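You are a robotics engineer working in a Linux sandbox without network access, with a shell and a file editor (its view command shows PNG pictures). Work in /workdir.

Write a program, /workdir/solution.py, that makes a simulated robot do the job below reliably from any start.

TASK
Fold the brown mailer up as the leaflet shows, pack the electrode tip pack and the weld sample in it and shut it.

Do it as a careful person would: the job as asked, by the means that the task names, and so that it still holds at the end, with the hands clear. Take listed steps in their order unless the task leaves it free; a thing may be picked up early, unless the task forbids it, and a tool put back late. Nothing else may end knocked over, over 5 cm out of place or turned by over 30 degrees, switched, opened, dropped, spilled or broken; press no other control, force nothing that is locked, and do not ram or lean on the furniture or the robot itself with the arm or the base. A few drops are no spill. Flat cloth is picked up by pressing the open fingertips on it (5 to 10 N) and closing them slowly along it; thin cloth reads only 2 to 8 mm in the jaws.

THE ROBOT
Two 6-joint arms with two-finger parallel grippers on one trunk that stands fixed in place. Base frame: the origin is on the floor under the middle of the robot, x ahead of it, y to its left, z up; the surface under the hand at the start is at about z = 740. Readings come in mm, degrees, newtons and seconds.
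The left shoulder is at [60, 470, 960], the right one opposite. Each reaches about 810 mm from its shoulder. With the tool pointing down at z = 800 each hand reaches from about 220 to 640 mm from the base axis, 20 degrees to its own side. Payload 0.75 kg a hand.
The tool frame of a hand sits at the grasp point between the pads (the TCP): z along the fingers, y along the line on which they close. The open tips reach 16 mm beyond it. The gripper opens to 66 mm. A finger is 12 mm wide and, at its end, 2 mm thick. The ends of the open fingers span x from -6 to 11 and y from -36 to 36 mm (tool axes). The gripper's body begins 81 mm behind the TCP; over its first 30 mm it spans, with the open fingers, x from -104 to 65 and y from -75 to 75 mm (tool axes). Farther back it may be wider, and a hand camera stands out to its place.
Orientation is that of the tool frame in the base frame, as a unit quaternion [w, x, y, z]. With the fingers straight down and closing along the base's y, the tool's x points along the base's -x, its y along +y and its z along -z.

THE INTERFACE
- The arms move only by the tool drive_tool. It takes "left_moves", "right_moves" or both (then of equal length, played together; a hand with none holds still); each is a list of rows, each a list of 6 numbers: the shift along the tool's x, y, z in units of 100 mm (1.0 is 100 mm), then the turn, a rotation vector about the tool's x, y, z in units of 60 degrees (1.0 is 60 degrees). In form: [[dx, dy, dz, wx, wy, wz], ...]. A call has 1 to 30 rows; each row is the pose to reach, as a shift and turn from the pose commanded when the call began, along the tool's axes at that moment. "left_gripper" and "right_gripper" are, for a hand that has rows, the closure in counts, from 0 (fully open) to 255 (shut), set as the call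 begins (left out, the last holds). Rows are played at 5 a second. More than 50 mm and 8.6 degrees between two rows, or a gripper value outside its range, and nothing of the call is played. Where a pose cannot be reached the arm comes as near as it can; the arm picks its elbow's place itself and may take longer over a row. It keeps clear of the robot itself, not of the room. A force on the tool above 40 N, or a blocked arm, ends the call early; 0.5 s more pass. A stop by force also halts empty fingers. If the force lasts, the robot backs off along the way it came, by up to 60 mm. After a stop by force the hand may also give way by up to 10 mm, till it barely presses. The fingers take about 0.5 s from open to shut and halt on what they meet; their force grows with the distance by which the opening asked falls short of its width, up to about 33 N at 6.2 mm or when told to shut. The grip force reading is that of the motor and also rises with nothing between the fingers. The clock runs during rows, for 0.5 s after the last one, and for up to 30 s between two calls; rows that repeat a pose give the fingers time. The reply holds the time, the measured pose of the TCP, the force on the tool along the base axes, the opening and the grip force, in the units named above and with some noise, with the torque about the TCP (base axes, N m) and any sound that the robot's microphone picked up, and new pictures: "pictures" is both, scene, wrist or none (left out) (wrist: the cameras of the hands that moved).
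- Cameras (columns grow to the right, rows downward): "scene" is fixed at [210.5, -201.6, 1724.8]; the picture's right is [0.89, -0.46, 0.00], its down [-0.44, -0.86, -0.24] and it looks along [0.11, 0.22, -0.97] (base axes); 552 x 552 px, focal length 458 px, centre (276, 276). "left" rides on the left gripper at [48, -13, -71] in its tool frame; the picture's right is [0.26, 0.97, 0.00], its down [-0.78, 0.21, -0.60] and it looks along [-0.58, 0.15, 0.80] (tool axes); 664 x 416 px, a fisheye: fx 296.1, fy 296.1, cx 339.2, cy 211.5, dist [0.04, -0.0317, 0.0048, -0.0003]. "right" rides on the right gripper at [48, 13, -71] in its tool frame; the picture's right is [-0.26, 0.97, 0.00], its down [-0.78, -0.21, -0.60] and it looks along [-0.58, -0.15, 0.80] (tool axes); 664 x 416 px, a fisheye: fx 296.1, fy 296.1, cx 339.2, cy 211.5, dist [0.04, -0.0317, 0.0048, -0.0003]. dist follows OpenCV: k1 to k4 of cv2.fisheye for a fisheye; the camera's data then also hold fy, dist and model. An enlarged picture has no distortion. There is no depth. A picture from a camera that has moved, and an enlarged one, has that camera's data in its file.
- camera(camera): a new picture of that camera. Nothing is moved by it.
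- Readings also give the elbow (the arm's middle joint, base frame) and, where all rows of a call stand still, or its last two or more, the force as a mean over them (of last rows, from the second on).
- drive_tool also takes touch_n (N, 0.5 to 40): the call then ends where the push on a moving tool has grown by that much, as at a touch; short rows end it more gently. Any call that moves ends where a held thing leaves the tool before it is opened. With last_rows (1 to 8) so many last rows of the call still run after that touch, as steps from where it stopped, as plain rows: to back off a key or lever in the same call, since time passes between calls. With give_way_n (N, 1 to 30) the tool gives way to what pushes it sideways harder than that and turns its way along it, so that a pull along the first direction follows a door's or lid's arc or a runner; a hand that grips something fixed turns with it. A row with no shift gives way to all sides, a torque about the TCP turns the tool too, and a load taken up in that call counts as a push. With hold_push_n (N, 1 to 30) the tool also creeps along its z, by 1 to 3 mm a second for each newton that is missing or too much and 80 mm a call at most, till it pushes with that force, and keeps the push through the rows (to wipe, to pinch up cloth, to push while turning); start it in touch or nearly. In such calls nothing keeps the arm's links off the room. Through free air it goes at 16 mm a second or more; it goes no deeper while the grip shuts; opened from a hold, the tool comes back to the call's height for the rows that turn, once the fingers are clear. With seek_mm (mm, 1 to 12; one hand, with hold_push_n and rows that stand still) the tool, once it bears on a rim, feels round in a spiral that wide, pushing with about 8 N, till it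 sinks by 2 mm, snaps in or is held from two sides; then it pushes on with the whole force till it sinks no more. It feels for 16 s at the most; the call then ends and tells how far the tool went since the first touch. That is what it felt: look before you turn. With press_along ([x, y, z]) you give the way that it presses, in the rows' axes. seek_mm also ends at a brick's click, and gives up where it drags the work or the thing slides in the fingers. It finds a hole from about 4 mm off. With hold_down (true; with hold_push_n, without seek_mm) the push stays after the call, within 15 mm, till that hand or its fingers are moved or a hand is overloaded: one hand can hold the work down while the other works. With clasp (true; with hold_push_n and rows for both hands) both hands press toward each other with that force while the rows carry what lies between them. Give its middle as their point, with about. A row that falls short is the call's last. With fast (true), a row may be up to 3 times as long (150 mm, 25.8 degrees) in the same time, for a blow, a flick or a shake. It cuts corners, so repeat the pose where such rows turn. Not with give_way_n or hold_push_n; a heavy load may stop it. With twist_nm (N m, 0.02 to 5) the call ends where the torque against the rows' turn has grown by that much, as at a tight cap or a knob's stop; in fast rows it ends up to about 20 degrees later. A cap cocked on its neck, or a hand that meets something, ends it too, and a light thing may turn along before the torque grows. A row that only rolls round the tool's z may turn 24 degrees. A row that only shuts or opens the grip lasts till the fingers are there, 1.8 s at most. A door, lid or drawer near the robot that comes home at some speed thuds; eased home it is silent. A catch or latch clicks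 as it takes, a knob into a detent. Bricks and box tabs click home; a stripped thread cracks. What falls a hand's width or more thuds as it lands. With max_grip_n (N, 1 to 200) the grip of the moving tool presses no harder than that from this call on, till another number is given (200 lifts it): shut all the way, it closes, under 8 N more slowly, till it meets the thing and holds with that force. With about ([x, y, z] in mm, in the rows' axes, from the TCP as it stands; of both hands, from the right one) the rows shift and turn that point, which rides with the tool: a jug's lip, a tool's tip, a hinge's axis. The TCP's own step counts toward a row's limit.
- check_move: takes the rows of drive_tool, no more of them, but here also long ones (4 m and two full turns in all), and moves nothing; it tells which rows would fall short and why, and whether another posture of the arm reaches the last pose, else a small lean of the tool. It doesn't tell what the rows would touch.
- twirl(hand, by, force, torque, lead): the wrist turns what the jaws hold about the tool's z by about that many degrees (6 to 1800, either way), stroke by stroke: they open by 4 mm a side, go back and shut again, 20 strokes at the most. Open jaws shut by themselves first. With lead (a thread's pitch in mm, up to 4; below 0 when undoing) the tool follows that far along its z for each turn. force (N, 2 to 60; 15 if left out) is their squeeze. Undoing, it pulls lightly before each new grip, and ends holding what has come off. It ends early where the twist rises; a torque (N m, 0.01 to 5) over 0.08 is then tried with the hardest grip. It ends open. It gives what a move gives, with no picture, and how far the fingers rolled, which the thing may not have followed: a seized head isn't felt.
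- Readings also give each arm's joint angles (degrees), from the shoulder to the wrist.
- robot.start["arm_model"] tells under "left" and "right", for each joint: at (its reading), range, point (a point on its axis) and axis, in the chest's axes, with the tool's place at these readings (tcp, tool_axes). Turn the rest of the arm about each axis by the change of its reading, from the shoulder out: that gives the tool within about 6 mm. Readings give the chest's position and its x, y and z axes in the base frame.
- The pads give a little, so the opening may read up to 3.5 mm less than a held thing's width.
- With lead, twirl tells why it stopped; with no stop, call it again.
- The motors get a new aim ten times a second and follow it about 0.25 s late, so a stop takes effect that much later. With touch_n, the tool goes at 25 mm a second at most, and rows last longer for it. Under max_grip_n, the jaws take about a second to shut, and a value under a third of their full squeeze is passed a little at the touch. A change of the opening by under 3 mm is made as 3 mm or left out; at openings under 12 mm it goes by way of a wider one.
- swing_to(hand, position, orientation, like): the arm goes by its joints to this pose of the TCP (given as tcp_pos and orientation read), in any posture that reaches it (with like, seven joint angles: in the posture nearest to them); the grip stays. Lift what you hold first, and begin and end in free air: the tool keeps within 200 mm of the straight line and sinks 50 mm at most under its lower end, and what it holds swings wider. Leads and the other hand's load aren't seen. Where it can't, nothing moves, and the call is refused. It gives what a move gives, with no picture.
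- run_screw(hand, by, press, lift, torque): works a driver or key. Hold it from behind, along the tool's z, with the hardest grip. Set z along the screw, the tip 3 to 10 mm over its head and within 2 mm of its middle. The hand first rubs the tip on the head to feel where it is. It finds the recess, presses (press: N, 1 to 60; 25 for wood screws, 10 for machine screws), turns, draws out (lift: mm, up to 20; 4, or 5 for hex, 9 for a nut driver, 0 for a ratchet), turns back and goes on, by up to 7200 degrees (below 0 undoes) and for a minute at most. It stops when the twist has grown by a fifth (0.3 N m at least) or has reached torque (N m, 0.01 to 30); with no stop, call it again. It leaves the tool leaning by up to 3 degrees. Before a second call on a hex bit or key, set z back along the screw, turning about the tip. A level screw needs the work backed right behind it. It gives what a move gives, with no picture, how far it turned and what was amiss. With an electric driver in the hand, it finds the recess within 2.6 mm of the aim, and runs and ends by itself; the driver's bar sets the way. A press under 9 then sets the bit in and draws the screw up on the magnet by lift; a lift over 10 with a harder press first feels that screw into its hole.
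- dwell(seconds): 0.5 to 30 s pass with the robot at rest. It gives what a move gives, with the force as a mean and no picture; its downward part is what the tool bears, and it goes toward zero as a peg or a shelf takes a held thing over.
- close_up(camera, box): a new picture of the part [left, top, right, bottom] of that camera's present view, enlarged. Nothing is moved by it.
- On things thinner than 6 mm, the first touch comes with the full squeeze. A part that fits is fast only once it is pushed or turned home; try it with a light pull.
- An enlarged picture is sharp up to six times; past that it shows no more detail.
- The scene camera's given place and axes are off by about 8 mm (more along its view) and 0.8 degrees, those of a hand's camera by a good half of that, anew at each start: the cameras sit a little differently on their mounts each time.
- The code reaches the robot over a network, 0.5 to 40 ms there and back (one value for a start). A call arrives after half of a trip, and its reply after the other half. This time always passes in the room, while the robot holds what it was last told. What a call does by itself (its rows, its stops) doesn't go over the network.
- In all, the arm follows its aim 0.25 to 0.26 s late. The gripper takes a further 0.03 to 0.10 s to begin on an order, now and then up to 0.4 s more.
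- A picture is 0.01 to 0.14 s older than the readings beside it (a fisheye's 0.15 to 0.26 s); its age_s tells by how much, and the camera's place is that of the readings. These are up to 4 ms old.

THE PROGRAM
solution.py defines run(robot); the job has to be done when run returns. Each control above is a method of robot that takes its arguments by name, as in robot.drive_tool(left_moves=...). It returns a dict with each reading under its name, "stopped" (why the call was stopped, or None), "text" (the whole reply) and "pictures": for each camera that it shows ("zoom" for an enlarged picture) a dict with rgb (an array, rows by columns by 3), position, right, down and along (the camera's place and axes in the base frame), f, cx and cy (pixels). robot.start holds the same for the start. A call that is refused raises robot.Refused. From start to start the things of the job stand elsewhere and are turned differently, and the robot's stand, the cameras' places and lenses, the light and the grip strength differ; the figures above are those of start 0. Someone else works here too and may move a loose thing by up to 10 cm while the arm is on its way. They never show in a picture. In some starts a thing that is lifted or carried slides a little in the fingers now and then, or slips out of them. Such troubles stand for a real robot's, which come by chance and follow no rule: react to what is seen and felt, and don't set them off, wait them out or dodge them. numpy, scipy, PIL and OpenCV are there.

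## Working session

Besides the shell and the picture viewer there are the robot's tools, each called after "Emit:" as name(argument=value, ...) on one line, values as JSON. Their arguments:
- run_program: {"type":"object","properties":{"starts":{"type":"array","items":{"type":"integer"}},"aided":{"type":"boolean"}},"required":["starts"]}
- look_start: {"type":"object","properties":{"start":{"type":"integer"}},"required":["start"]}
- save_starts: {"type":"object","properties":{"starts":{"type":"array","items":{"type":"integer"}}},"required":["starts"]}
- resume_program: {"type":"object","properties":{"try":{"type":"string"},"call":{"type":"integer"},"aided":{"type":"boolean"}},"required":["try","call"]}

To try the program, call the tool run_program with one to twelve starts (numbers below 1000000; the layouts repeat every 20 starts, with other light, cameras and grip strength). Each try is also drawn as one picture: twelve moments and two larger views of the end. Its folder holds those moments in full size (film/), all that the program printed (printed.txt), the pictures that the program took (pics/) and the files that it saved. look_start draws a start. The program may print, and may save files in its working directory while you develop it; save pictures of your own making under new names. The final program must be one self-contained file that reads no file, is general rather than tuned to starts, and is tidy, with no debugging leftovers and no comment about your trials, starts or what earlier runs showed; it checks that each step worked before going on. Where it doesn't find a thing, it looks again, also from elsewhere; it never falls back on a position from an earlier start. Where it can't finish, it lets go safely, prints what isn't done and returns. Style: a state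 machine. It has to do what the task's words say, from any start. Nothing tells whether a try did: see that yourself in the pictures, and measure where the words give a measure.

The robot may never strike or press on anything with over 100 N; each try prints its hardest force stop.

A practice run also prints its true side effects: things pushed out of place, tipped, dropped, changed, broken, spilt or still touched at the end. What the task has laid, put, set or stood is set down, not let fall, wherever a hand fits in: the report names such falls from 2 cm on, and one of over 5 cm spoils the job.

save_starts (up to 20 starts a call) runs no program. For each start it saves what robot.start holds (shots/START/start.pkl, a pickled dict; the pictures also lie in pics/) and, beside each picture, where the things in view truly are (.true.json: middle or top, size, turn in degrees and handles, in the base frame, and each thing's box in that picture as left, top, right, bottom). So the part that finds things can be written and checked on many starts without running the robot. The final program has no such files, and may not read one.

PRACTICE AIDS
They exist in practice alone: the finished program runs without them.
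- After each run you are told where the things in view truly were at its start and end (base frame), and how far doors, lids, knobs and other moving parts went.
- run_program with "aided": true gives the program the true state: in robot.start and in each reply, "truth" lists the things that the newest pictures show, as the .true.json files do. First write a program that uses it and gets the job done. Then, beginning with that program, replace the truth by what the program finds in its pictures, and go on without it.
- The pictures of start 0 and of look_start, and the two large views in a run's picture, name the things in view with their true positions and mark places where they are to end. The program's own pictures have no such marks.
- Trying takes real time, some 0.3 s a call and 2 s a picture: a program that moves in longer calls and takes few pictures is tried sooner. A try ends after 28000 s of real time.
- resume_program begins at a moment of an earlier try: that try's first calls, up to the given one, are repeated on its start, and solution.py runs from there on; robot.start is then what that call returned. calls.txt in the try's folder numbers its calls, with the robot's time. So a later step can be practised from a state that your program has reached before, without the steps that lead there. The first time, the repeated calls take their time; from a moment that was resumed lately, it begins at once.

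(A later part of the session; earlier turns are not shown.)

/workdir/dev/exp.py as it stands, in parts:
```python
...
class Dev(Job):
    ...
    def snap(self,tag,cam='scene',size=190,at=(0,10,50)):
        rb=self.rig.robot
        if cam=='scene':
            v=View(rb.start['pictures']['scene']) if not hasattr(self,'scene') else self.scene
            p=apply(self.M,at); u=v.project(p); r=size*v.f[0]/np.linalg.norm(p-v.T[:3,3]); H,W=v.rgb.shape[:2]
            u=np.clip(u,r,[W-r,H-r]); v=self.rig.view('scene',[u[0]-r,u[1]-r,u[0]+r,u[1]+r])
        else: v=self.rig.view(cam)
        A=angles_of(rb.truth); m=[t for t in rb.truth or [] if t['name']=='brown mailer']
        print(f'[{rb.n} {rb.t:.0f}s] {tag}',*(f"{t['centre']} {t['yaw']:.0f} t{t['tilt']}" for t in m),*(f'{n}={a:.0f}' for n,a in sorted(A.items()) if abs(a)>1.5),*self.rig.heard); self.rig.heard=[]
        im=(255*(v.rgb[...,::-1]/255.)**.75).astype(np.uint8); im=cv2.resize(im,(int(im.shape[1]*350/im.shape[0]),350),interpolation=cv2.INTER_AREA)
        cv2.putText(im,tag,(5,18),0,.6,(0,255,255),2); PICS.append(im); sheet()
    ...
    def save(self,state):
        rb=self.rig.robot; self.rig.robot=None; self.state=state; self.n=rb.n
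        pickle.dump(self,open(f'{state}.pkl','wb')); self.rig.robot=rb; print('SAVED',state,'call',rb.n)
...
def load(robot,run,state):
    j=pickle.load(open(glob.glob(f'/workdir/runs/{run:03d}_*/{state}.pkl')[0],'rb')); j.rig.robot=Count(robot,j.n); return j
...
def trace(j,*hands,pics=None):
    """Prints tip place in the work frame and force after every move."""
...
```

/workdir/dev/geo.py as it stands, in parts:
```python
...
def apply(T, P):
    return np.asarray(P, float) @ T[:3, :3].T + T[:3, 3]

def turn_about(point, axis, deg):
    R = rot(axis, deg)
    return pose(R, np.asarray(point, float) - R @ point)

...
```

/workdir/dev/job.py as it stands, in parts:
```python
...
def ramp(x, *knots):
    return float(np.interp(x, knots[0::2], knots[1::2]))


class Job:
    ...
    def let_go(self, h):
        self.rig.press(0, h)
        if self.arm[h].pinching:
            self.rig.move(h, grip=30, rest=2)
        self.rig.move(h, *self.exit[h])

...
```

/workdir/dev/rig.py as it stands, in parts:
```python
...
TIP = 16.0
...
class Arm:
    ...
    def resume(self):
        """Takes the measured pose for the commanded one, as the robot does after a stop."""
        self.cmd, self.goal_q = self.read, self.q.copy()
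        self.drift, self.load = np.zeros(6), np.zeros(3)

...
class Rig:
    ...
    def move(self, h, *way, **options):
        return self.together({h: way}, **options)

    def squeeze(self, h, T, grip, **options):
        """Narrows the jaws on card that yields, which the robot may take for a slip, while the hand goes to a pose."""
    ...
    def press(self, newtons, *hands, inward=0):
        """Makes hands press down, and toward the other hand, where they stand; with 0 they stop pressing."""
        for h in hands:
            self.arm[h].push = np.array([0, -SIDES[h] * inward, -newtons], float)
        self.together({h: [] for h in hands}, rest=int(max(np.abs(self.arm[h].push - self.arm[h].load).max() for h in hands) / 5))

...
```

Emit:
resume_program(try="020_start1", call=87, aided=true)

```text
start 1: the program ran to its end; ended at 420 s after 174 calls; force stops 0; side effects: none; picture: runs/036_start1/film.png
truly, at the start (base frame, mm): brown mailer middle [335.0, -42.0, 741.0], turned -93.0 degrees; electrode tip pack middle [312.0, -290.0, 748.0], turned -22.0 degrees; brown mailer inside top [339.0, -42.0, 743.0], turned -93.0 degrees; weld sample middle [484.0, 195.0, 748.0], turned 118.0 degrees; brown mailer right back ear middle [404.0, -145.0, 741.0], turned to 0.0 degrees (shut 90.0, open 0.0); brown mailer right inner wall middle [327.0, -218.0, 741.0], turned to -0.0 degrees (shut 90.0, open 0.0); brown mailer right wall top middle [328.0, -187.0, 741.0], turned to -0.0 degrees (shut 90.0, open 0.0); brown mailer right lid wing middle [480.0, -142.0, 741.0], turned to 0.0 degrees (shut 90.0, open 0.0); brown mailer right outer wall middle [330.0, -154.0, 741.0], turned to -0.0 degrees (shut 90.0, open 0.0); brown mailer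 back wall middle [411.0, -45.0, 741.0], turned to -0.0 degrees (shut 90.0, open 0.0); brown mailer lid middle [484.0, -49.0, 741.0], turned to -0.0 degrees (shut 90.0, open 0.0); brown mailer right front ear middle [257.0, -138.0, 741.0], turned to -0.0 degrees (shut 90.0, open 0.0); brown mailer tuck flap middle [554.0, -52.0, 741.0], turned to -0.0 degrees (shut 90.0, open 0.0); brown mailer left front ear middle [266.0, 61.0, 741.0], turned to -0.0 degrees (shut 90.0, open 0.0); brown mailer left outer wall middle [340.0, 71.0, 741.0], turned to -0.0 degrees (shut 90.0, open 0.0); brown mailer left wall top middle [342.0, 103.0, 741.0], turned to -0.0 degrees (shut 90.0, open 0.0)
truly, at the end (base frame, mm): brown mailer middle [402.0, -1.0, 741.0], turned -87.0 degrees; electrode tip pack middle [402.0, -347.0, 748.0], turned -90.0 degrees; brown mailer inside top [406.0, 0.0, 743.0], turned -87.0 degrees; weld sample middle [399.0, 348.0, 748.0], turned 90.0 degrees; brown mailer right inner wall middle [407.0, -99.0, 800.0], turned to 62.1 degrees (shut 90.0, open 0.0); brown mailer right wall top middle [409.0, -125.0, 786.0], turned to 50.4 degrees (shut 90.0, open 0.0); brown mailer right lid wing middle [471.0, -90.0, 843.0], turned to 1.0 degrees (shut 90.0, open 0.0); brown mailer right front ear middle [377.0, -81.0, 771.0], turned to 93.3 degrees (shut 90.0, open 0.0); brown mailer right outer wall middle [408.0, -105.0, 762.0], turned to 44.4 degrees (shut 90.0, open 0.0); brown mailer right back ear middle [438.0, -77.0, 772.0], turned to 95.0 degrees (shut 90.0, open 0.0); brown mailer tuck flap middle [479.0, 3.0, 912.0], turned to 0.8 degrees (shut 90.0, open 0.0); brown mailer lid middle [467.0, 3.0, 843.0], turned to -0.0 degrees (shut 90.0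, open 0.0); brown mailer front wall middle [353.0, -3.0, 770.0], turned to 84.4 degrees (shut 90.0, open 0.0); brown mailer back wall middle [454.0, 2.0, 770.0], turned to 79.7 degrees (shut 90.0, open 0.0); brown mailer left inner wall middle [398.0, 91.0, 802.0], turned to 63.3 degrees (shut 90.0, open 0.0); brown mailer left front ear middle [369.0, 78.0, 771.0], turned to 89.3 degrees (shut 90.0, open 0.0)
truly, parts that move: brown mailer right back ear turns from 90 (shut) to 0 (open) degrees: 0 at the start, -19.2 to 172 on the way, 95 at the end; brown mailer right inner wall turns from 90 (shut) to 0 (open) degrees: -0 at the start, -0 to 110.1 on the way, 62.1 at the end; brown mailer right wall top turns from 90 (shut) to 0 (open) degrees: -0 at the start, -0 to 87.3 on the way, 50.4 at the end; brown mailer right lid wing turns from 90 (shut) to 0 (open) degrees: 0 at the start, 0 to 1.1 on the way, 1 at the end; brown mailer right outer wall turns from 90 (shut) to 0 (open) degrees: -0 at the start, -0.1 to 90.6 on the way, 44.4 at the end; brown mailer back wall turns from 90 (shut) to 0 (open) degrees: -0 at the start, -0 to 144.8 on the way, 79.7 at the end; brown mailer lid turns from 90 (shut) to 0 (open) degrees: -0 at the start, -0 to 5.3 on the way, -0 at the end; brown mailer right front ear turns from 90 (shut) to 0 (open) degrees: -0 at the start, -14.3 to 172 on the way, 93.3 at the end
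[106 159s] over [373.0, -62.0, 741.0] -5 t0 back=6 fearL=-14 fearR=-14 front=142
[110 166s] after raise_front [372.0, -63.0, 746.0] -5 t6 back=6 front=84
SAVED raise_back call 110
[122 201s] over [368.0, -83.0, 741.0] -1 t0 back=145 bearL=-19 bearR=-19 front=84 lid=2
[126 211s] after raise_back [368.0, -83.0, 742.0] -1 t0 back=86 bearL=-8 bearR=-8 front=84
SAVED turn_front call 126
[136 227s] after turn_front [381.0, 2.0, 741.0] -90 t0 back=81 bearL=-8 front=84
SAVED fold_ears call 136
[181 304s] after fold_ears [387.0, 4.0, 741.0] -89 t0 bearL=95 bearR=95 fearL=94 fearR=94
SAVED roll_sides call 181
SAVED held_right call 188
SAVED raised_right call 197
SAVED b113right call 201
[203 342s] o39 [390.0, 9.0, 742.0] -87 t0 back=81 bearL=95 bearR=94 fearL=94 fearR=94 front=89 innerR=60 outerR=90 topR=86
[206 346s] o32 [391.0, 10.0, 742.0] -87 t0 back=82 bearL=95 bearR=90 fearL=94 fearR=92 front=89 innerR=64 outerR=89 topR=87
[209 349s] o24 [391.0, 10.0, 742.0] -87 t0 back=82 bearL=95 bearR=89 fearL=94 fearR=90 front=89 innerR=75 outerR=89 topR=86
[211 351s] shut [391.0, 9.0, 742.0] -88 t0 back=82 bearL=95 bearR=90 fearL=94 fearR=90 front=90 innerR=110 outerR=90 topR=70
[214 354s] home [395.0, 13.0, 741.0] -87 t0 back=82 bearL=95 bearR=90 fearL=94 fearR=90 front=90 innerR=109 outerR=90 topR=72
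[217 358s] rolled [390.0, 9.0, 742.0] -89 t0 back=82 bearL=95 fearL=94 fearR=89 front=90 innerR=62 topR=51
SAVED held_left call 228
SAVED raised_left call 237
SAVED b113left call 241
[243 402s] o39 [400.0, -4.0, 741.0] -88 t0 back=80 bearL=95 bearR=95 fearL=94 fearR=93 front=88 innerL=59 innerR=62 outerL=90 outerR=45 topL=85
[245 403s] o32 [400.0, -5.0, 742.0] -89 t0 back=80 bearL=94 bearR=95 fearL=94 fearR=93 front=88 innerL=68 innerR=62 outerL=90 outerR=45 topL=84
[248 406s] o24 [401.0, -5.0, 742.0] -88 t0 back=80 bearL=89 bearR=95 fearL=90 fearR=93 front=88 innerL=80 innerR=62 outerL=89 outerR=45 topL=82
[250 408s] shut [400.0, -4.0, 742.0] -88 t0 back=80 bearL=90 bearR=95 fearL=90 fearR=93 front=88 innerL=110 innerR=62 outerL=90 outerR=45 topL=70
[253 411s] home [405.0, -8.0, 742.0] -89 t1 back=80 bearL=90 bearR=95 fearL=90 fearR=93 front=89 innerL=111 innerR=62 outerL=90 outerR=45 topL=69
[256 414s] rolled [399.0, -2.0, 742.0] -87 t0 back=80 bearR=95 fearR=93 front=89 innerL=63 innerR=62 outerR=44 topL=48 topR=50
[261 420s] after roll_sides [402.0, -1.0, 741.0] -87 t0 back=80 bearR=95 fearL=89 fearR=93 front=84 innerL=63 innerR=62 outerR=44 topR=50
SAVED pack call 261
```

```bash
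cd /workdir; cat > solution.py <<'E'
import sys; sys.path.insert(0,'/workdir/dev')
from exp import *
def run(robot):
    j=load(robot,36,'b113right'); h='right'; self=j
    trace(j,'right'); r=j.rig.robot
    def at(v, z, lean, finger=0):
        return self.at(h, ramp(lean, 6, 4, 16, -10), v, z, lean, -90, back=ramp(lean, 10, 32, 28, 0), finger=finger)
    lower = lambda z, lean, opening: at(86.5, z, lean, opening / 2)
    def say(t): print(r.reply[h+'_opening'],r.reply[h+'_grip_force']); j.snap(t,size=130)
    for z, lean, opening in ((22, 2, 39), (13, -2, 26)):
        self.rig.squeeze(h, lower(z, lean, opening), opening, step=4, rest=1)
    self.rig.squeeze(h, lower(15, -2, 7), 0, rest=4); say('shut')
    j.let_go('left'); j.save('shut')
    T=j.arm[h].T; p=apply(T,[0,0,TIP]); print(apply(inv(j.M),p))
    self.rig.move(h,T,max_grip_n=18,grip=0,rest=1)
    self.rig.press(10,h); say('press')
    for a in (5,10,14,18):
        self.rig.squeeze(h,turn_about(p+[0,0,15],j.M[:3,1],-a)@T,0,turn=2.5,rest=1); say(f'a{a}')
    self.rig.press(0,h)
    self.rig.squeeze(h, lower(20, 0, 7), 26, rest=2, max_grip_n=200)
    self.rig.move(h, lower(80, 2, 7), lower(130, 10, 7)); j.snap('rolled')
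E
python3 -c "
import sys; sys.path.insert(0,'/workdir/dev')
from exp import *
j=pickle.load(open('/workdir/runs/036_start1/b113right.pkl','rb'))
print(j.M[:3,1], (turn_about([0,0,0],j.M[:3,1],-10))[:3,2])"
```

```text
[1. 0. 0.] [-0.   0.2  1. ]
```

Emit:
resume_program(try="036_start1", call=201, aided=true)

```text
start 1: the program ran to its end; ended at 365 s after 23 calls; force stops 0; side effects: none; picture: runs/037_start1/film.png
truly, at the start (base frame, mm): brown mailer middle [335.0, -42.0, 741.0], turned -93.0 degrees; electrode tip pack middle [312.0, -290.0, 748.0], turned -22.0 degrees; brown mailer inside top [339.0, -42.0, 743.0], turned -93.0 degrees; weld sample middle [484.0, 195.0, 748.0], turned 118.0 degrees; brown mailer right back ear middle [404.0, -145.0, 741.0], turned to 0.0 degrees (shut 90.0, open 0.0); brown mailer right inner wall middle [327.0, -218.0, 741.0], turned to -0.0 degrees (shut 90.0, open 0.0); brown mailer right wall top middle [328.0, -187.0, 741.0], turned to -0.0 degrees (shut 90.0, open 0.0); brown mailer right lid wing middle [480.0, -142.0, 741.0], turned to 0.0 degrees (shut 90.0, open 0.0); brown mailer right outer wall middle [330.0, -154.0, 741.0], turned to -0.0 degrees (shut 90.0, open 0.0); brown mailer back wall middle [411.0, -45.0, 741.0], turned to -0.0 degrees (shut 90.0, open 0.0); brown mailer lid middle [484.0, -49.0, 741.0], turned to -0.0 degrees (shut 90.0, open 0.0); brown mailer right front ear middle [257.0, -138.0, 741.0], turned to -0.0 degrees (shut 90.0, open 0.0); brown mailer tuck flap middle [554.0, -52.0, 741.0], turned to -0.0 degrees (shut 90.0, open 0.0); brown mailer left front ear middle [266.0, 61.0, 741.0], turned to -0.0 degrees (shut 90.0, open 0.0); brown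 mailer left outer wall middle [340.0, 71.0, 741.0], turned to -0.0 degrees (shut 90.0, open 0.0); brown mailer left wall top middle [342.0, 103.0, 741.0], turned to -0.0 degrees (shut 90.0, open 0.0)
truly, at the end (base frame, mm): brown mailer middle [393.0, 12.0, 741.0], turned -85.0 degrees; electrode tip pack middle [402.0, -347.0, 748.0], turned -90.0 degrees; brown mailer inside top [397.0, 12.0, 743.0], turned -85.0 degrees; weld sample middle [399.0, 348.0, 748.0], turned 90.0 degrees; brown mailer right wall top middle [400.0, -68.0, 801.0], turned to 72.3 degrees (shut 90.0, open 0.0); brown mailer right lid wing middle [464.0, -75.0, 843.0], turned to 1.0 degrees (shut 90.0, open 0.0); brown mailer left lid wing middle [449.0, 110.0, 843.0], turned to 0.1 degrees (shut 90.0, open 0.0); brown mailer right inner wall middle [400.0, -64.0, 773.0], turned to 106.6 degrees (shut 90.0, open 0.0); brown mailer right front ear middle [373.0, -70.0, 769.0], turned to 89.4 degrees (shut 90.0, open 0.0); brown mailer right outer wall middle [400.0, -71.0, 771.0], turned to 89.8 degrees (shut 90.0, open 0.0); brown mailer tuck flap middle [468.0, 18.0, 912.0], turned to 0.9 degrees (shut 90.0, open 0.0); brown mailer lid middle [457.0, 17.0, 843.0], turned to 0.2 degrees (shut 90.0, open 0.0); brown mailer right back ear middle [431.0, -65.0, 772.0], turned to 89.5 degrees (shut 90.0, open 0.0); brown mailer left front ear middle [360.0, 88.0, 769.0], turned to 94.2 degrees (shut 90.0, open 0.0); brown mailer front wall middle [346.0, 8.0, 770.0], turned to 88.7 degrees (shut 90.0, open 0.0); brown mailer left back ear middle [418.0, 93.0, 772.0], turned to 94.7 degrees (shut 90.0, open 0.0)
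truly, parts that move: brown mailer right back ear turns from 90 (shut) to 0 (open) degrees: 0 at the start, -19.2 to 172 on the way, 89.5 at the end; brown mailer right inner wall turns from 90 (shut) to 0 (open) degrees: -0 at the start, -0 to 111.3 on the way, 106.6 at the end; brown mailer right wall top turns from 90 (shut) to 0 (open) degrees: -0 at the start, -0 to 87.2 on the way, 72.3 at the end; brown mailer right lid wing turns from 90 (shut) to 0 (open) degrees: 0 at the start, 0 to 1.1 on the way, 1 at the end; brown mailer right outer wall turns from 90 (shut) to 0 (open) degrees: -0 at the start, -0.1 to 90.6 on the way, 89.8 at the end; brown mailer back wall turns from 90 (shut) to 0 (open) degrees: -0 at the start, -0 to 144.8 on the way, 80.1 at the end; brown mailer lid turns from 90 (shut) to 0 (open) degrees: -0 at the start, -0 to 5.3 on the way, 0.2 at the end; brown mailer right front ear turns from 90 (shut) to 0 (open) degrees: -0 at the start, -14.3 to 172 on the way, 89.4 at the end
202 r [  5 -66  22] e[1 1 0] F[-4 -7  4] o39
203 r [ 10 -70  24] e[0 0 0] F[1 2 1] o26
204 r [ 10 -70  24] e[ 6  4 11] F[4 4 8] o26
205 r [  7 -79  25] e[ 3  4 10] F[ 4 10 -5] o8
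8.4 27.4
[206 348s] shut [390.0, 9.0, 742.0] -88 t0 back=82 bearL=95 bearR=90 fearL=94 fearR=90 front=89 innerR=110 outerR=90 topR=70
207 r [ 11 -82  27] e[ 7  1 12] F[ 4  4 -4] o8
208 r [  9 -81  27] e[ 5  2 12] F[ 4  6 -4] o8
209 r [  9 -80  27] e[ 5  3 12] F[ 4  5 -5] o8
SAVED shut call 209
[80.4  9.  26.9]
210 r [ 11 -78  35] e[2 2 8] F[ 5 12 -7] o8
211 r [  7 -80  26] e[-2  0 -1] F[-3 -7  5] o8
8.4 17.7
[212 354s] press [391.0, 8.0, 742.0] -89 t1 back=82 bearL=95 bearR=90 fearL=94 fearR=90 front=89 innerR=111 outerR=90 topR=69
213 r [  5 -80  26] e[-4  1 -1] F[ -5 -10   5] o9
8.9 18.6
[214 355s] a5 [390.0, 8.0, 742.0] -89 t0 back=82 bearL=95 bearR=90 fearL=94 fearR=90 front=89 innerR=108 outerR=90 topR=72
215 r [  7 -79  31] e[-2  4  4] F[ -5 -14   9] o10
9.5 17.3
[216 357s] a10 [391.0, 9.0, 745.0] -88 t2 back=82 bearL=95 bearR=90 fearL=94 fearR=90 front=89 innerR=107 outerR=90 topR=73
217 r [  7 -76  37] e[-2  8 10] F[ -5 -14  14] o10
9.7 18.5
[218 358s] a14 [392.0, 11.0, 749.0] -88 t5 back=82 bearR=90 fearL=94 fearR=90 front=89 innerR=107 outerR=90 topR=73
219 r [  8 -73  44] e[-1 12 17] F[ -6 -16  18] o10
10.5 17.6
[220 360s] a18 [393.0, 13.0, 753.0] -88 t7 back=82 bearR=90 fearL=94 fearR=90 front=89 innerR=108 outerR=90 topR=72
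221 r [  9 -72  45] e[ 0 13 18] F[-4 -2 12] o10
222 r [  6 -79  28] e[2 4 8] F[ 5 12 -6] o26
223 r [  0 -79 140] e[1 4 9] F[ 5 12 -2] o26
[224 365s] rolled [393.0, 12.0, 741.0] -85 t0 bearL=95 bearR=90 fearL=94 fearR=89 front=89 innerR=107 outerR=90 topR=72
```

```bash
cd /workdir; python3 - <<'E'
s=open('dev/rig.py').read()
s=s.replace('''        """Takes the measured pose for the commanded one, as the robot does after a stop."""
        self.cmd, self.goal_q = self.read, self.q.copy()''','''        """After a stop the robot holds the arm where it is."""
        self.cmd, self.goal_q = self.kin.fk(self.q - self.sag), self.q.copy()''')
open('dev/rig.py','w').write(s)
E
cat > solution.py <<'E'
import sys; sys.path.insert(0,'/workdir/dev')
from exp import *
def run(robot):
    j=load(robot,36,'b113right'); h='right'; self=j
    trace(j,'right'); r=j.rig.robot
    def at(v, z, lean, finger=0):
        return self.at(h, ramp(lean, 6, 4, 16, -10), v, z, lean, -90, back=ramp(lean, 10, 32, 28, 0), finger=finger)
    lower = lambda z, lean, opening: at(86.5, z, lean, opening / 2)
    def say(t): print(r.reply[h+'_opening'],r.reply[h+'_grip_force']); j.snap(t,size=130)
    for z, lean, opening in ((22, 2, 39), (19, -2, 26)):
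        self.rig.squeeze(h, lower(z, lean, opening), opening, step=4, rest=1)
    self.rig.squeeze(h, lower(20, -2, 7), 0, rest=4); say('shut')
    j.save('shut')
    self.rig.squeeze(h, lower(20, -2, 7), 0, rest=2,max_grip_n=15); say('light')
    for z in (10,4,-2,-8,-14):
        self.rig.squeeze(h,lower(z,-2,7),0,step=3,rest=1); say(f'z{z}')
    self.rig.squeeze(h, lower(15, 0, 7), 26, rest=2, max_grip_n=200)
    self.rig.move(h, lower(80, 2, 7), lower(130, 10, 7)); j.snap('rolled')
E
```

```text
(no output)
```

Emit:
resume_program(try="036_start1", call=201, aided=true)

```text
start 1: the program crashed; ended at 353 s after 12 calls; force stops 1, the hardest at 40 N; side effects: lab mailer front is still touched; lab mailer right side is still touched; lab mailer right inner is still touched; picture: runs/038_start1/film.png
truly, at the start (base frame, mm): brown mailer middle [335.0, -42.0, 741.0], turned -93.0 degrees; electrode tip pack middle [312.0, -290.0, 748.0], turned -22.0 degrees; brown mailer inside top [339.0, -42.0, 743.0], turned -93.0 degrees; weld sample middle [484.0, 195.0, 748.0], turned 118.0 degrees; brown mailer right back ear middle [404.0, -145.0, 741.0], turned to 0.0 degrees (shut 90.0, open 0.0); brown mailer right inner wall middle [327.0, -218.0, 741.0], turned to -0.0 degrees (shut 90.0, open 0.0); brown mailer right wall top middle [328.0, -187.0, 741.0], turned to -0.0 degrees (shut 90.0, open 0.0); brown mailer right lid wing middle [480.0, -142.0, 741.0], turned to 0.0 degrees (shut 90.0, open 0.0); brown mailer right outer wall middle [330.0, -154.0, 741.0], turned to -0.0 degrees (shut 90.0, open 0.0); brown mailer back wall middle [411.0, -45.0, 741.0], turned to -0.0 degrees (shut 90.0, open 0.0); brown mailer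 lid middle [484.0, -49.0, 741.0], turned to -0.0 degrees (shut 90.0, open 0.0); brown mailer right front ear middle [257.0, -138.0, 741.0], turned to -0.0 degrees (shut 90.0, open 0.0); brown mailer tuck flap middle [554.0, -52.0, 741.0], turned to -0.0 degrees (shut 90.0, open 0.0); brown mailer left front ear middle [266.0, 61.0, 741.0], turned to -0.0 degrees (shut 90.0, open 0.0); brown mailer left outer wall middle [340.0, 71.0, 741.0], turned to -0.0 degrees (shut 90.0, open 0.0); brown mailer left wall top middle [342.0, 103.0, 741.0], turned to -0.0 degrees (shut 90.0, open 0.0)
truly, at the end (base frame, mm): brown mailer middle [392.0, 11.0, 742.0], turned -87.0 degrees; electrode tip pack middle [402.0, -347.0, 748.0], turned -90.0 degrees; weld sample middle [399.0, 348.0, 748.0], turned 90.0 degrees; brown mailer right inner wall middle [395.0, -65.0, 774.0], turned to 112.0 degrees (shut 90.0, open 0.0); brown mailer right outer wall middle [396.0, -72.0, 771.0], turned to 90.1 degrees (shut 90.0, open 0.0); brown mailer right front ear middle [369.0, -70.0, 769.0], turned to 89.5 degrees (shut 90.0, open 0.0); brown mailer right wall top middle [395.0, -68.0, 801.0], turned to 68.0 degrees (shut 90.0, open 0.0); brown mailer right back ear middle [426.0, -67.0, 772.0], turned to 89.5 degrees (shut 90.0, open 0.0); brown mailer left front ear middle [361.0, 89.0, 769.0], turned to 94.2 degrees (shut 90.0, open 0.0); brown mailer front wall middle [345.0, 9.0, 770.0], turned to 88.9 degrees (shut 90.0, open 0.0); brown mailer left back ear middle [419.0, 91.0, 772.0], turned to 94.8 degrees (shut 90.0, open 0.0); brown mailer left outer wall middle [387.0, 124.0, 742.0], turned to 0.4 degrees (shut 90.0, open 0.0); brown mailer right lid wing middle [457.0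, -79.0, 844.0], turned to 1.1 degrees (shut 90.0, open 0.0); brown mailer back wall middle [443.0, 14.0, 771.0], turned to 81.3 degrees (shut 90.0, open 0.0); brown mailer left wall top middle [385.0, 156.0, 742.0], turned to 0.2 degrees (shut 90.0, open 0.0); brown mailer lid middle [453.0, 14.0, 844.0], turned to 0.2 degrees (shut 90.0, open 0.0)
truly, parts that move: brown mailer right back ear turns from 90 (shut) to 0 (open) degrees: 0 at the start, 0 to 89.6 on the way, 89.5 at the end; brown mailer right inner wall turns from 90 (shut) to 0 (open) degrees: -0 at the start, -0 to 112 on the way, 112 at the end; brown mailer right wall top turns from 90 (shut) to 0 (open) degrees: -0 at the start, -0 to 86.9 on the way, 68 at the end; brown mailer right lid wing turns from 90 (shut) to 0 (open) degrees: 0 at the start, 0 to 1.1 on the way, 1.1 at the end; brown mailer right outer wall turns from 90 (shut) to 0 (open) degrees: -0 at the start, -0 to 90.5 on the way, 90.1 at the end; brown mailer back wall turns from 90 (shut) to 0 (open) degrees: -0 at the start, -0 to 81.3 on the way, 81.3 at the end; brown mailer lid turns from 90 (shut) to 0 (open) degrees: -0 at the start, -0 to 0.3 on the way, 0.2 at the end; brown mailer right front ear turns from 90 (shut) to 0 (open) degrees: -0 at the start, -0 to 94.4 on the way, 89.5 at the end
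202 r [  4 -64  23] e[0 3 1] F[ -4 -10   5] o40
203 r [  7 -71  24] e[0 0 0] F[2 3 2] o27
204 r [  8 -74  24] e[4 0 5] F[ 4  2 13] o25
205 r [  5 -80  24] e[1 3 4] F[ 6 13  0] o8
8.4 27.4
[206 347s] shut [389.0, 9.0, 742.0] -88 t0 back=81 bearL=95 bearR=90 fearL=94 fearR=90 front=89 innerR=111 outerR=90 topR=69
SAVED shut call 206
207 r [  5 -80  23] e[1 3 4] F[-2 -5  8] o8
8.4 14.6
[208 348s] light [389.0, 8.0, 742.0] -88 t0 back=81 bearL=95 bearR=90 fearL=94 fearR=90 front=89 innerR=111 outerR=90 topR=69
209 r [  8 -78  23] e[ 4  5 13] F[ -8 -13  22] o8
8.4 14.5
[210 350s] z10 [391.0, 10.0, 741.0] -88 t0 back=81 bearL=95 bearR=90 fearL=94 fearR=90 front=89 innerR=111 outerR=90 topR=69
211 r [  8 -77  23] e[ 4  6 20] F[-5 -8 28] o8
8.4 14.9
[212 351s] z4 [392.0, 11.0, 742.0] -88 t0 back=81 bearL=95 bearR=90 fearL=94 fearR=90 front=89 innerR=112 outerR=90 topR=68
  ? 213 stops so far: 1, the hardest at 40 N
213 r [  9 -77  24] e[0 0 0] F[-3 -8  5] o9
Traceback (most recent call last):
  File "solution.py", line 16, in run
    self.rig.squeeze(h,lower(z,-2,7),0,step=3,rest=1); say(f'z{z}')
    ~~~~~~~~~~~~~~~~^^^^^^^^^^^^^^^^^^^^^^^^^^^^^^^^^
  File "/workdir/dev/rig.py", line 175, in squeeze
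    return self.move(h, T, grip=grip, **options)
           ~~~~~~~~~^^^^^^^^^^^^^^^^^^^^^^^^^^^^
  File "/workdir/dev/rig.py", line 169, in move
    return self.together({h: way}, **options)
           ~~~~~~~~~~~~~^^^^^^^^^^^^^^^^^^^^^
  File "/workdir/dev/rig.py", line 166, in together
    return self.play(goals, **options)
           ~~~~~~~~~^^^^^^^^^^^^^^^^^^
  File "/workdir/dev/exp.py", line 77, in play
    try: return op(self,goals,**k)
                ~~^^^^^^^^^^^^^^^^
  File "/workdir/dev/rig.py", line 151, in play
    raise (Slipped if 'left the tool' in reply['text'] else Trouble)('a move was cut short: ' + ' '.join(told))
rig.Trouble: a move was cut short: stopped in row 3 (right hand): the force on the tool passed its limit at 40 N (the readings are from after the stop); the commanded pose is now the measured one
```

```bash
cd /workdir; sed -i "s/{a:.0f}' for n,a in sorted(A.items()) if abs(a)>1.5/{a:.{self.DIG}f}' for n,a in sorted(A.items()) if abs(a)>1.5 and (not self.SEE or n.startswith(self.SEE))/; s/    SEE=()/    SEE=(); DIG=0/" dev/exp.py; cat > solution.py <<'E'
import sys; sys.path.insert(0,'/workdir/dev')
from exp import *
def run(robot):
    j=load(robot,38,'shut'); h='right'; self=j; j.DIG=1; j.SEE=('back','innerR','outerR','topR','front')
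    trace(j,'right'); r=j.rig.robot
    def at(v, z, lean, finger=0):
        return self.at(h, ramp(lean, 6, 4, 16, -10), v, z, lean, -90, back=ramp(lean, 10, 32, 28, 0), finger=finger)
    lower = lambda z, lean, opening: at(86.5, z, lean, opening / 2)
    def say(t): print(r.reply[h+'_opening'],r.reply[h+'_grip_force']); j.snap(t,size=130)
    for n,z in ((6,18),(5,14),(4,11),(3,8),(2,5),(1,2)):
        self.rig.squeeze(h,lower(z,-2,7),0,step=2,rest=2,max_grip_n=n); say(f'n{n}')
    self.rig.squeeze(h, lower(15, 0, 7), 26, rest=2, max_grip_n=200)
    self.rig.move(h, lower(80, 2, 7), lower(130, 10, 7)); j.snap('rolled')
E
```

```text
(no output)
```

Emit:
resume_program(try="038_start1", call=206, aided=true)

```text
start 1: the program ran to its end; ended at 358 s after 15 calls; force stops 0; side effects: lab mailer front is still touched; picture: runs/039_start1/film.png
truly, at the start (base frame, mm): brown mailer middle [335.0, -42.0, 741.0], turned -93.0 degrees; electrode tip pack middle [312.0, -290.0, 748.0], turned -22.0 degrees; brown mailer inside top [339.0, -42.0, 743.0], turned -93.0 degrees; weld sample middle [484.0, 195.0, 748.0], turned 118.0 degrees; brown mailer right back ear middle [404.0, -145.0, 741.0], turned to 0.0 degrees (shut 90.0, open 0.0); brown mailer right inner wall middle [327.0, -218.0, 741.0], turned to -0.0 degrees (shut 90.0, open 0.0); brown mailer right wall top middle [328.0, -187.0, 741.0], turned to -0.0 degrees (shut 90.0, open 0.0); brown mailer right lid wing middle [480.0, -142.0, 741.0], turned to 0.0 degrees (shut 90.0, open 0.0); brown mailer right outer wall middle [330.0, -154.0, 741.0], turned to -0.0 degrees (shut 90.0, open 0.0); brown mailer back wall middle [411.0, -45.0, 741.0], turned to -0.0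 degrees (shut 90.0, open 0.0); brown mailer lid middle [484.0, -49.0, 741.0], turned to -0.0 degrees (shut 90.0, open 0.0); brown mailer right front ear middle [257.0, -138.0, 741.0], turned to -0.0 degrees (shut 90.0, open 0.0); brown mailer tuck flap middle [554.0, -52.0, 741.0], turned to -0.0 degrees (shut 90.0, open 0.0); brown mailer left front ear middle [266.0, 61.0, 741.0], turned to -0.0 degrees (shut 90.0, open 0.0); brown mailer left outer wall middle [340.0, 71.0, 741.0], turned to -0.0 degrees (shut 90.0, open 0.0); brown mailer left wall top middle [342.0, 103.0, 741.0], turned to -0.0 degrees (shut 90.0, open 0.0)
truly, at the end (base frame, mm): brown mailer middle [388.0, 7.0, 742.0], turned -89.0 degrees; electrode tip pack middle [402.0, -347.0, 748.0], turned -90.0 degrees; brown mailer inside top [392.0, 7.0, 744.0], turned -89.0 degrees; weld sample middle [399.0, 348.0, 748.0], turned 90.0 degrees; brown mailer left front ear middle [360.0, 85.0, 769.0], turned to 94.2 degrees (shut 90.0, open 0.0); brown mailer front wall middle [341.0, 7.0, 771.0], turned to 89.5 degrees (shut 90.0, open 0.0); brown mailer right inner wall middle [390.0, -83.0, 802.0], turned to 65.4 degrees (shut 90.0, open 0.0); brown mailer right lid wing middle [452.0, -84.0, 844.0], turned to 1.0 degrees (shut 90.0, open 0.0); brown mailer left back ear middle [418.0, 86.0, 772.0], turned to 94.7 degrees (shut 90.0, open 0.0); brown mailer left outer wall middle [386.0, 120.0, 742.0], turned to 0.4 degrees (shut 90.0, open 0.0); brown mailer right wall top middle [390.0, -111.0, 792.0], turned to 47.7 degrees (shut 90.0, open 0.0); brown mailer back wall middle [439.0, 8.0, 771.0], turned to 81.1 degrees (shut 90.0, open 0.0); brown mailer right front ear middle [363.0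, -73.0, 770.0], turned to 89.3 degrees (shut 90.0, open 0.0); brown mailer right outer wall middle [390.0, -94.0, 766.0], turned to 51.6 degrees (shut 90.0, open 0.0); brown mailer lid middle [450.0, 9.0, 844.0], turned to 0.2 degrees (shut 90.0, open 0.0); brown mailer left wall top middle [386.0, 152.0, 742.0], turned to 0.2 degrees (shut 90.0, open 0.0)
truly, parts that move: brown mailer right back ear turns from 90 (shut) to 0 (open) degrees: 0 at the start, 0 to 89.5 on the way, 86.8 at the end; brown mailer right inner wall turns from 90 (shut) to 0 (open) degrees: -0 at the start, -0 to 111.2 on the way, 65.4 at the end; brown mailer right wall top turns from 90 (shut) to 0 (open) degrees: -0 at the start, -0 to 86.9 on the way, 47.7 at the end; brown mailer right lid wing turns from 90 (shut) to 0 (open) degrees: 0 at the start, 0 to 1.1 on the way, 1 at the end; brown mailer right outer wall turns from 90 (shut) to 0 (open) degrees: -0 at the start, -0 to 90.5 on the way, 51.6 at the end; brown mailer back wall turns from 90 (shut) to 0 (open) degrees: -0 at the start, -0 to 81.3 on the way, 81.1 at the end; brown mailer lid turns from 90 (shut) to 0 (open) degrees: -0 at the start, -0 to 0.3 on the way, 0.2 at the end; brown mailer right front ear turns from 90 (shut) to 0 (open) degrees: -0 at the start, -0 to 94.4 on the way, 89.3 at the end
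207 r [  5 -80  23] e[1 3 6] F[ -6 -10  10] o9
8.9 7.1
[208 348s] n6 [389.0, 9.0, 742.0] -88 t0 back=81.3 front=88.9 innerR=111.0 outerR=90.0 topR=69.0
209 r [  6 -79  24] e[ 2  4 10] F[ -9 -16  17] o9
8.6 6.5
[210 350s] n5 [390.0, 9.0, 741.0] -88 t0 back=81.3 front=88.9 innerR=111.0 outerR=90.0 topR=69.0
211 r [  7 -79  23] e[ 3  4 13] F[-3 -3 20] o9
8.9 3.6
[212 351s] n4 [390.0, 10.0, 742.0] -88 t0 back=81.3 front=88.9 innerR=111.0 outerR=90.0 topR=69.0
213 r [  7 -79  23] e[ 3  4 16] F[-5 -7 24] o9
8.9 3.2
[214 352s] n3 [390.0, 10.0, 742.0] -88 t0 back=81.3 front=88.9 innerR=111.0 outerR=90.0 topR=69.0
215 r [  8 -78  23] e[ 4  5 18] F[-10 -15  26] o9
8.9 3.5
[216 354s] n2 [391.0, 11.0, 742.0] -88 t0 back=81.3 front=89.3 innerR=110.7 outerR=90.0 topR=69.3
217 r [  9 -77  24] e[ 5  6 22] F[ -8 -15  29] o9
8.9 2.0
[218 355s] n1 [392.0, 11.0, 742.0] -87 t0 back=81.3 front=89.4 innerR=110.7 outerR=90.0 topR=69.3
219 r [  8 -80  21] e[4 3 6] F[ 7 11  4] o26
220 r [ -1 -83 128] e[ 0  0 -2] F[ 5 12 -4] o26
[221 358s] rolled [388.0, 7.0, 742.0] -89 t0 back=81.1 front=89.5 innerR=65.4 outerR=51.6 topR=47.7
```

```bash
cd /workdir; cat > solution.py <<'E'
import sys; sys.path.insert(0,'/workdir/dev')
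from exp import *
def run(robot):
    j=load(robot,38,'shut'); h='right'; self=j; j.DIG=1; j.SEE=('back','innerR','outerR','topR','front')
    trace(j,'right'); r=j.rig.robot
    def at(v, z, lean, finger=0):
        return self.at(h, ramp(lean, 6, 4, 16, -10), v, z, lean, -90, back=ramp(lean, 10, 32, 28, 0), finger=finger)
    lower = lambda z, lean, opening: at(86.5, z, lean, opening / 2)
    def say(t): print(r.reply[h+'_opening'],r.reply[h+'_grip_force']); j.snap(t,size=130)
    self.rig.squeeze(h,lower(22,0,9),16,rest=1)
    self.rig.squeeze(h,lower(42,0,9),16,step=7,rest=1); say('up')
    self.rig.squeeze(h,lower(42,0,9),0,rest=6,max_grip_n=10); say('shut')
    j.save('high')
    for z in (34,28,22,16,10):
        self.rig.squeeze(h,lower(z,0,9),0,step=3,rest=1); say(f'z{z}')
    self.rig.squeeze(h, lower(26, 0, 7), 26, rest=2, max_grip_n=200)
    self.rig.move(h, lower(80, 2, 7), lower(130, 10, 7)); j.snap('rolled')
E
```

```text
(no output)
```

Emit:
resume_program(try="038_start1", call=206, aided=true)

```text
start 1: the program ran to its end; ended at 361 s after 18 calls; force stops 0; side effects: lab mailer front is still touched; picture: runs/040_start1/film.png
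truly, at the start (base frame, mm): brown mailer middle [335.0, -42.0, 741.0], turned -93.0 degrees; electrode tip pack middle [312.0, -290.0, 748.0], turned -22.0 degrees; brown mailer inside top [339.0, -42.0, 743.0], turned -93.0 degrees; weld sample middle [484.0, 195.0, 748.0], turned 118.0 degrees; brown mailer right back ear middle [404.0, -145.0, 741.0], turned to 0.0 degrees (shut 90.0, open 0.0); brown mailer right inner wall middle [327.0, -218.0, 741.0], turned to -0.0 degrees (shut 90.0, open 0.0); brown mailer right wall top middle [328.0, -187.0, 741.0], turned to -0.0 degrees (shut 90.0, open 0.0); brown mailer right lid wing middle [480.0, -142.0, 741.0], turned to 0.0 degrees (shut 90.0, open 0.0); brown mailer right outer wall middle [330.0, -154.0, 741.0], turned to -0.0 degrees (shut 90.0, open 0.0); brown mailer back wall middle [411.0, -45.0, 741.0], turned to -0.0 degrees (shut 90.0, open 0.0); brown mailer lid middle [484.0, -49.0, 741.0], turned to -0.0 degrees (shut 90.0, open 0.0); brown mailer right front ear middle [257.0, -138.0, 741.0], turned to -0.0 degrees (shut 90.0, open 0.0); brown mailer tuck flap middle [554.0, -52.0, 741.0], turned to -0.0 degrees (shut 90.0, open 0.0); brown mailer left front ear middle [266.0, 61.0, 741.0], turned to -0.0 degrees (shut 90.0, open 0.0); brown mailer left outer wall middle [340.0, 71.0, 741.0], turned to -0.0 degrees (shut 90.0, open 0.0); brown mailer left wall top middle [342.0, 103.0, 741.0], turned to -0.0 degrees (shut 90.0, open 0.0)
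truly, at the end (base frame, mm): brown mailer middle [389.0, 9.0, 742.0], turned -89.0 degrees; electrode tip pack middle [402.0, -347.0, 748.0], turned -90.0 degrees; brown mailer inside top [393.0, 9.0, 743.0], turned -89.0 degrees; weld sample middle [399.0, 348.0, 748.0], turned 90.0 degrees; brown mailer left front ear middle [360.0, 87.0, 769.0], turned to 94.2 degrees (shut 90.0, open 0.0); brown mailer front wall middle [342.0, 8.0, 770.0], turned to 89.5 degrees (shut 90.0, open 0.0); brown mailer right lid wing middle [440.0, -83.0, 844.0], turned to 1.0 degrees (shut 90.0, open 0.0); brown mailer right wall top middle [391.0, -71.0, 800.0], turned to 79.2 degrees (shut 90.0, open 0.0); brown mailer left back ear middle [414.0, 88.0, 769.0], turned to 94.8 degrees (shut 90.0, open 0.0); brown mailer left outer wall middle [386.0, 121.0, 742.0], turned to 0.8 degrees (shut 90.0, open 0.0); brown mailer back wall middle [436.0, 10.0, 771.0], turned to 88.4 degrees (shut 90.0, open 0.0); brown mailer right inner wall middle [391.0, -68.0, 773.0], turned to 100.0 degrees (shut 90.0, open 0.0); brown mailer right outer wall middle [391.0, -75.0, 771.0], turned to 89.6 degrees (shut 90.0, open 0.0); brown mailer right front ear middle [364.0, -72.0, 769.0], turned to 89.4 degrees (shut 90.0, open 0.0); brown mailer tuck flap middle [440.0, 10.0, 915.0], turned to 0.9 degrees (shut 90.0, open 0.0); brown mailer lid middle [438.0, 10.0, 844.0], turned to 0.2 degrees (shut 90.0, open 0.0)
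truly, parts that move: brown mailer right back ear turns from 90 (shut) to 0 (open) degrees: 0 at the start, 0 to 89.5 on the way, 89.4 at the end; brown mailer right inner wall turns from 90 (shut) to 0 (open) degrees: -0 at the start, -0 to 111.2 on the way, 100 at the end; brown mailer right wall top turns from 90 (shut) to 0 (open) degrees: -0 at the start, -0 to 79.9 on the way, 79.2 at the end; brown mailer right lid wing turns from 90 (shut) to 0 (open) degrees: 0 at the start, 0 to 1.1 on the way, 1 at the end; brown mailer right outer wall turns from 90 (shut) to 0 (open) degrees: -0 at the start, -0 to 90.4 on the way, 89.6 at the end; brown mailer back wall turns from 90 (shut) to 0 (open) degrees: -0 at the start, -0 to 88.4 on the way, 88.4 at the end; brown mailer lid turns from 90 (shut) to 0 (open) degrees: -0 at the start, -0 to 0.2 on the way, 0.2 at the end; brown mailer right front ear turns from 90 (shut) to 0 (open) degrees: -0 at the start, -0 to 90 on the way, 89.4 at the end
207 r [  3 -81  23] e[-1  1  1] F[ 5 11 -4] o16
208 r [  1 -83  37] e[-3 -1 -5] F[ 6 10 -8] o16
16.5 0.6
[209 349s] up [387.0, 6.0, 743.0] -90 t1 back=81.2 front=89.2 innerR=105.6 outerR=89.6 topR=70.3
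210 r [  3 -81  41] e[-1  1 -1] F[-3 -4 -2] o9
8.6 13.8
[211 351s] shut [388.0, 6.0, 744.0] -89 t1 back=81.2 front=89.5 innerR=110.2 outerR=90.0 topR=69.8
SAVED high call 211
212 r [  4 -81  37] e[0 1 3] F[0 2 9] o9
8.6 13.5
[213 353s] z34 [388.0, 8.0, 742.0] -89 t0 back=81.2 front=89.4 innerR=110.1 outerR=90.0 topR=70.0
214 r [  6 -79  37] e[2 3 9] F[ -8 -11  15] o9
8.6 13.7
[215 354s] z28 [390.0, 9.0, 742.0] -88 t0 back=81.2 front=89.4 innerR=110.0 outerR=90.4 topR=70.1
  ? 216 heard: click
216 r [  7 -78  34] e[ 3  4 12] F[-3  0 18] o9
8.9 14.2
[217 355s] z22 [390.0, 9.0, 742.0] -88 t0 back=83.4 front=89.3 innerR=100.6 outerR=90.4 topR=79.7
218 r [  8 -79  30] e[ 4  3 14] F[-4 -8 20] o9
8.9 14.9
[219 356s] z16 [390.0, 9.0, 742.0] -88 t0 back=87.9 front=89.3 innerR=100.5 outerR=90.4 topR=79.9
220 r [  9 -78  25] e[ 5  4 15] F[ -4 -12  20] o9
9.2 15.3
[221 358s] z10 [390.0, 9.0, 742.0] -88 t0 back=88.0 front=89.3 innerR=100.5 outerR=90.4 topR=79.9
222 r [  2 -84  23] e[-2 -1 -3] F[ 7 10 -6] o26
223 r [ -4 -85 127] e[-2 -2 -3] F[ 5 12 -4] o26
[224 361s] rolled [389.0, 9.0, 742.0] -89 t0 back=88.4 front=89.5 innerR=100.0 outerR=89.6 topR=79.2
```

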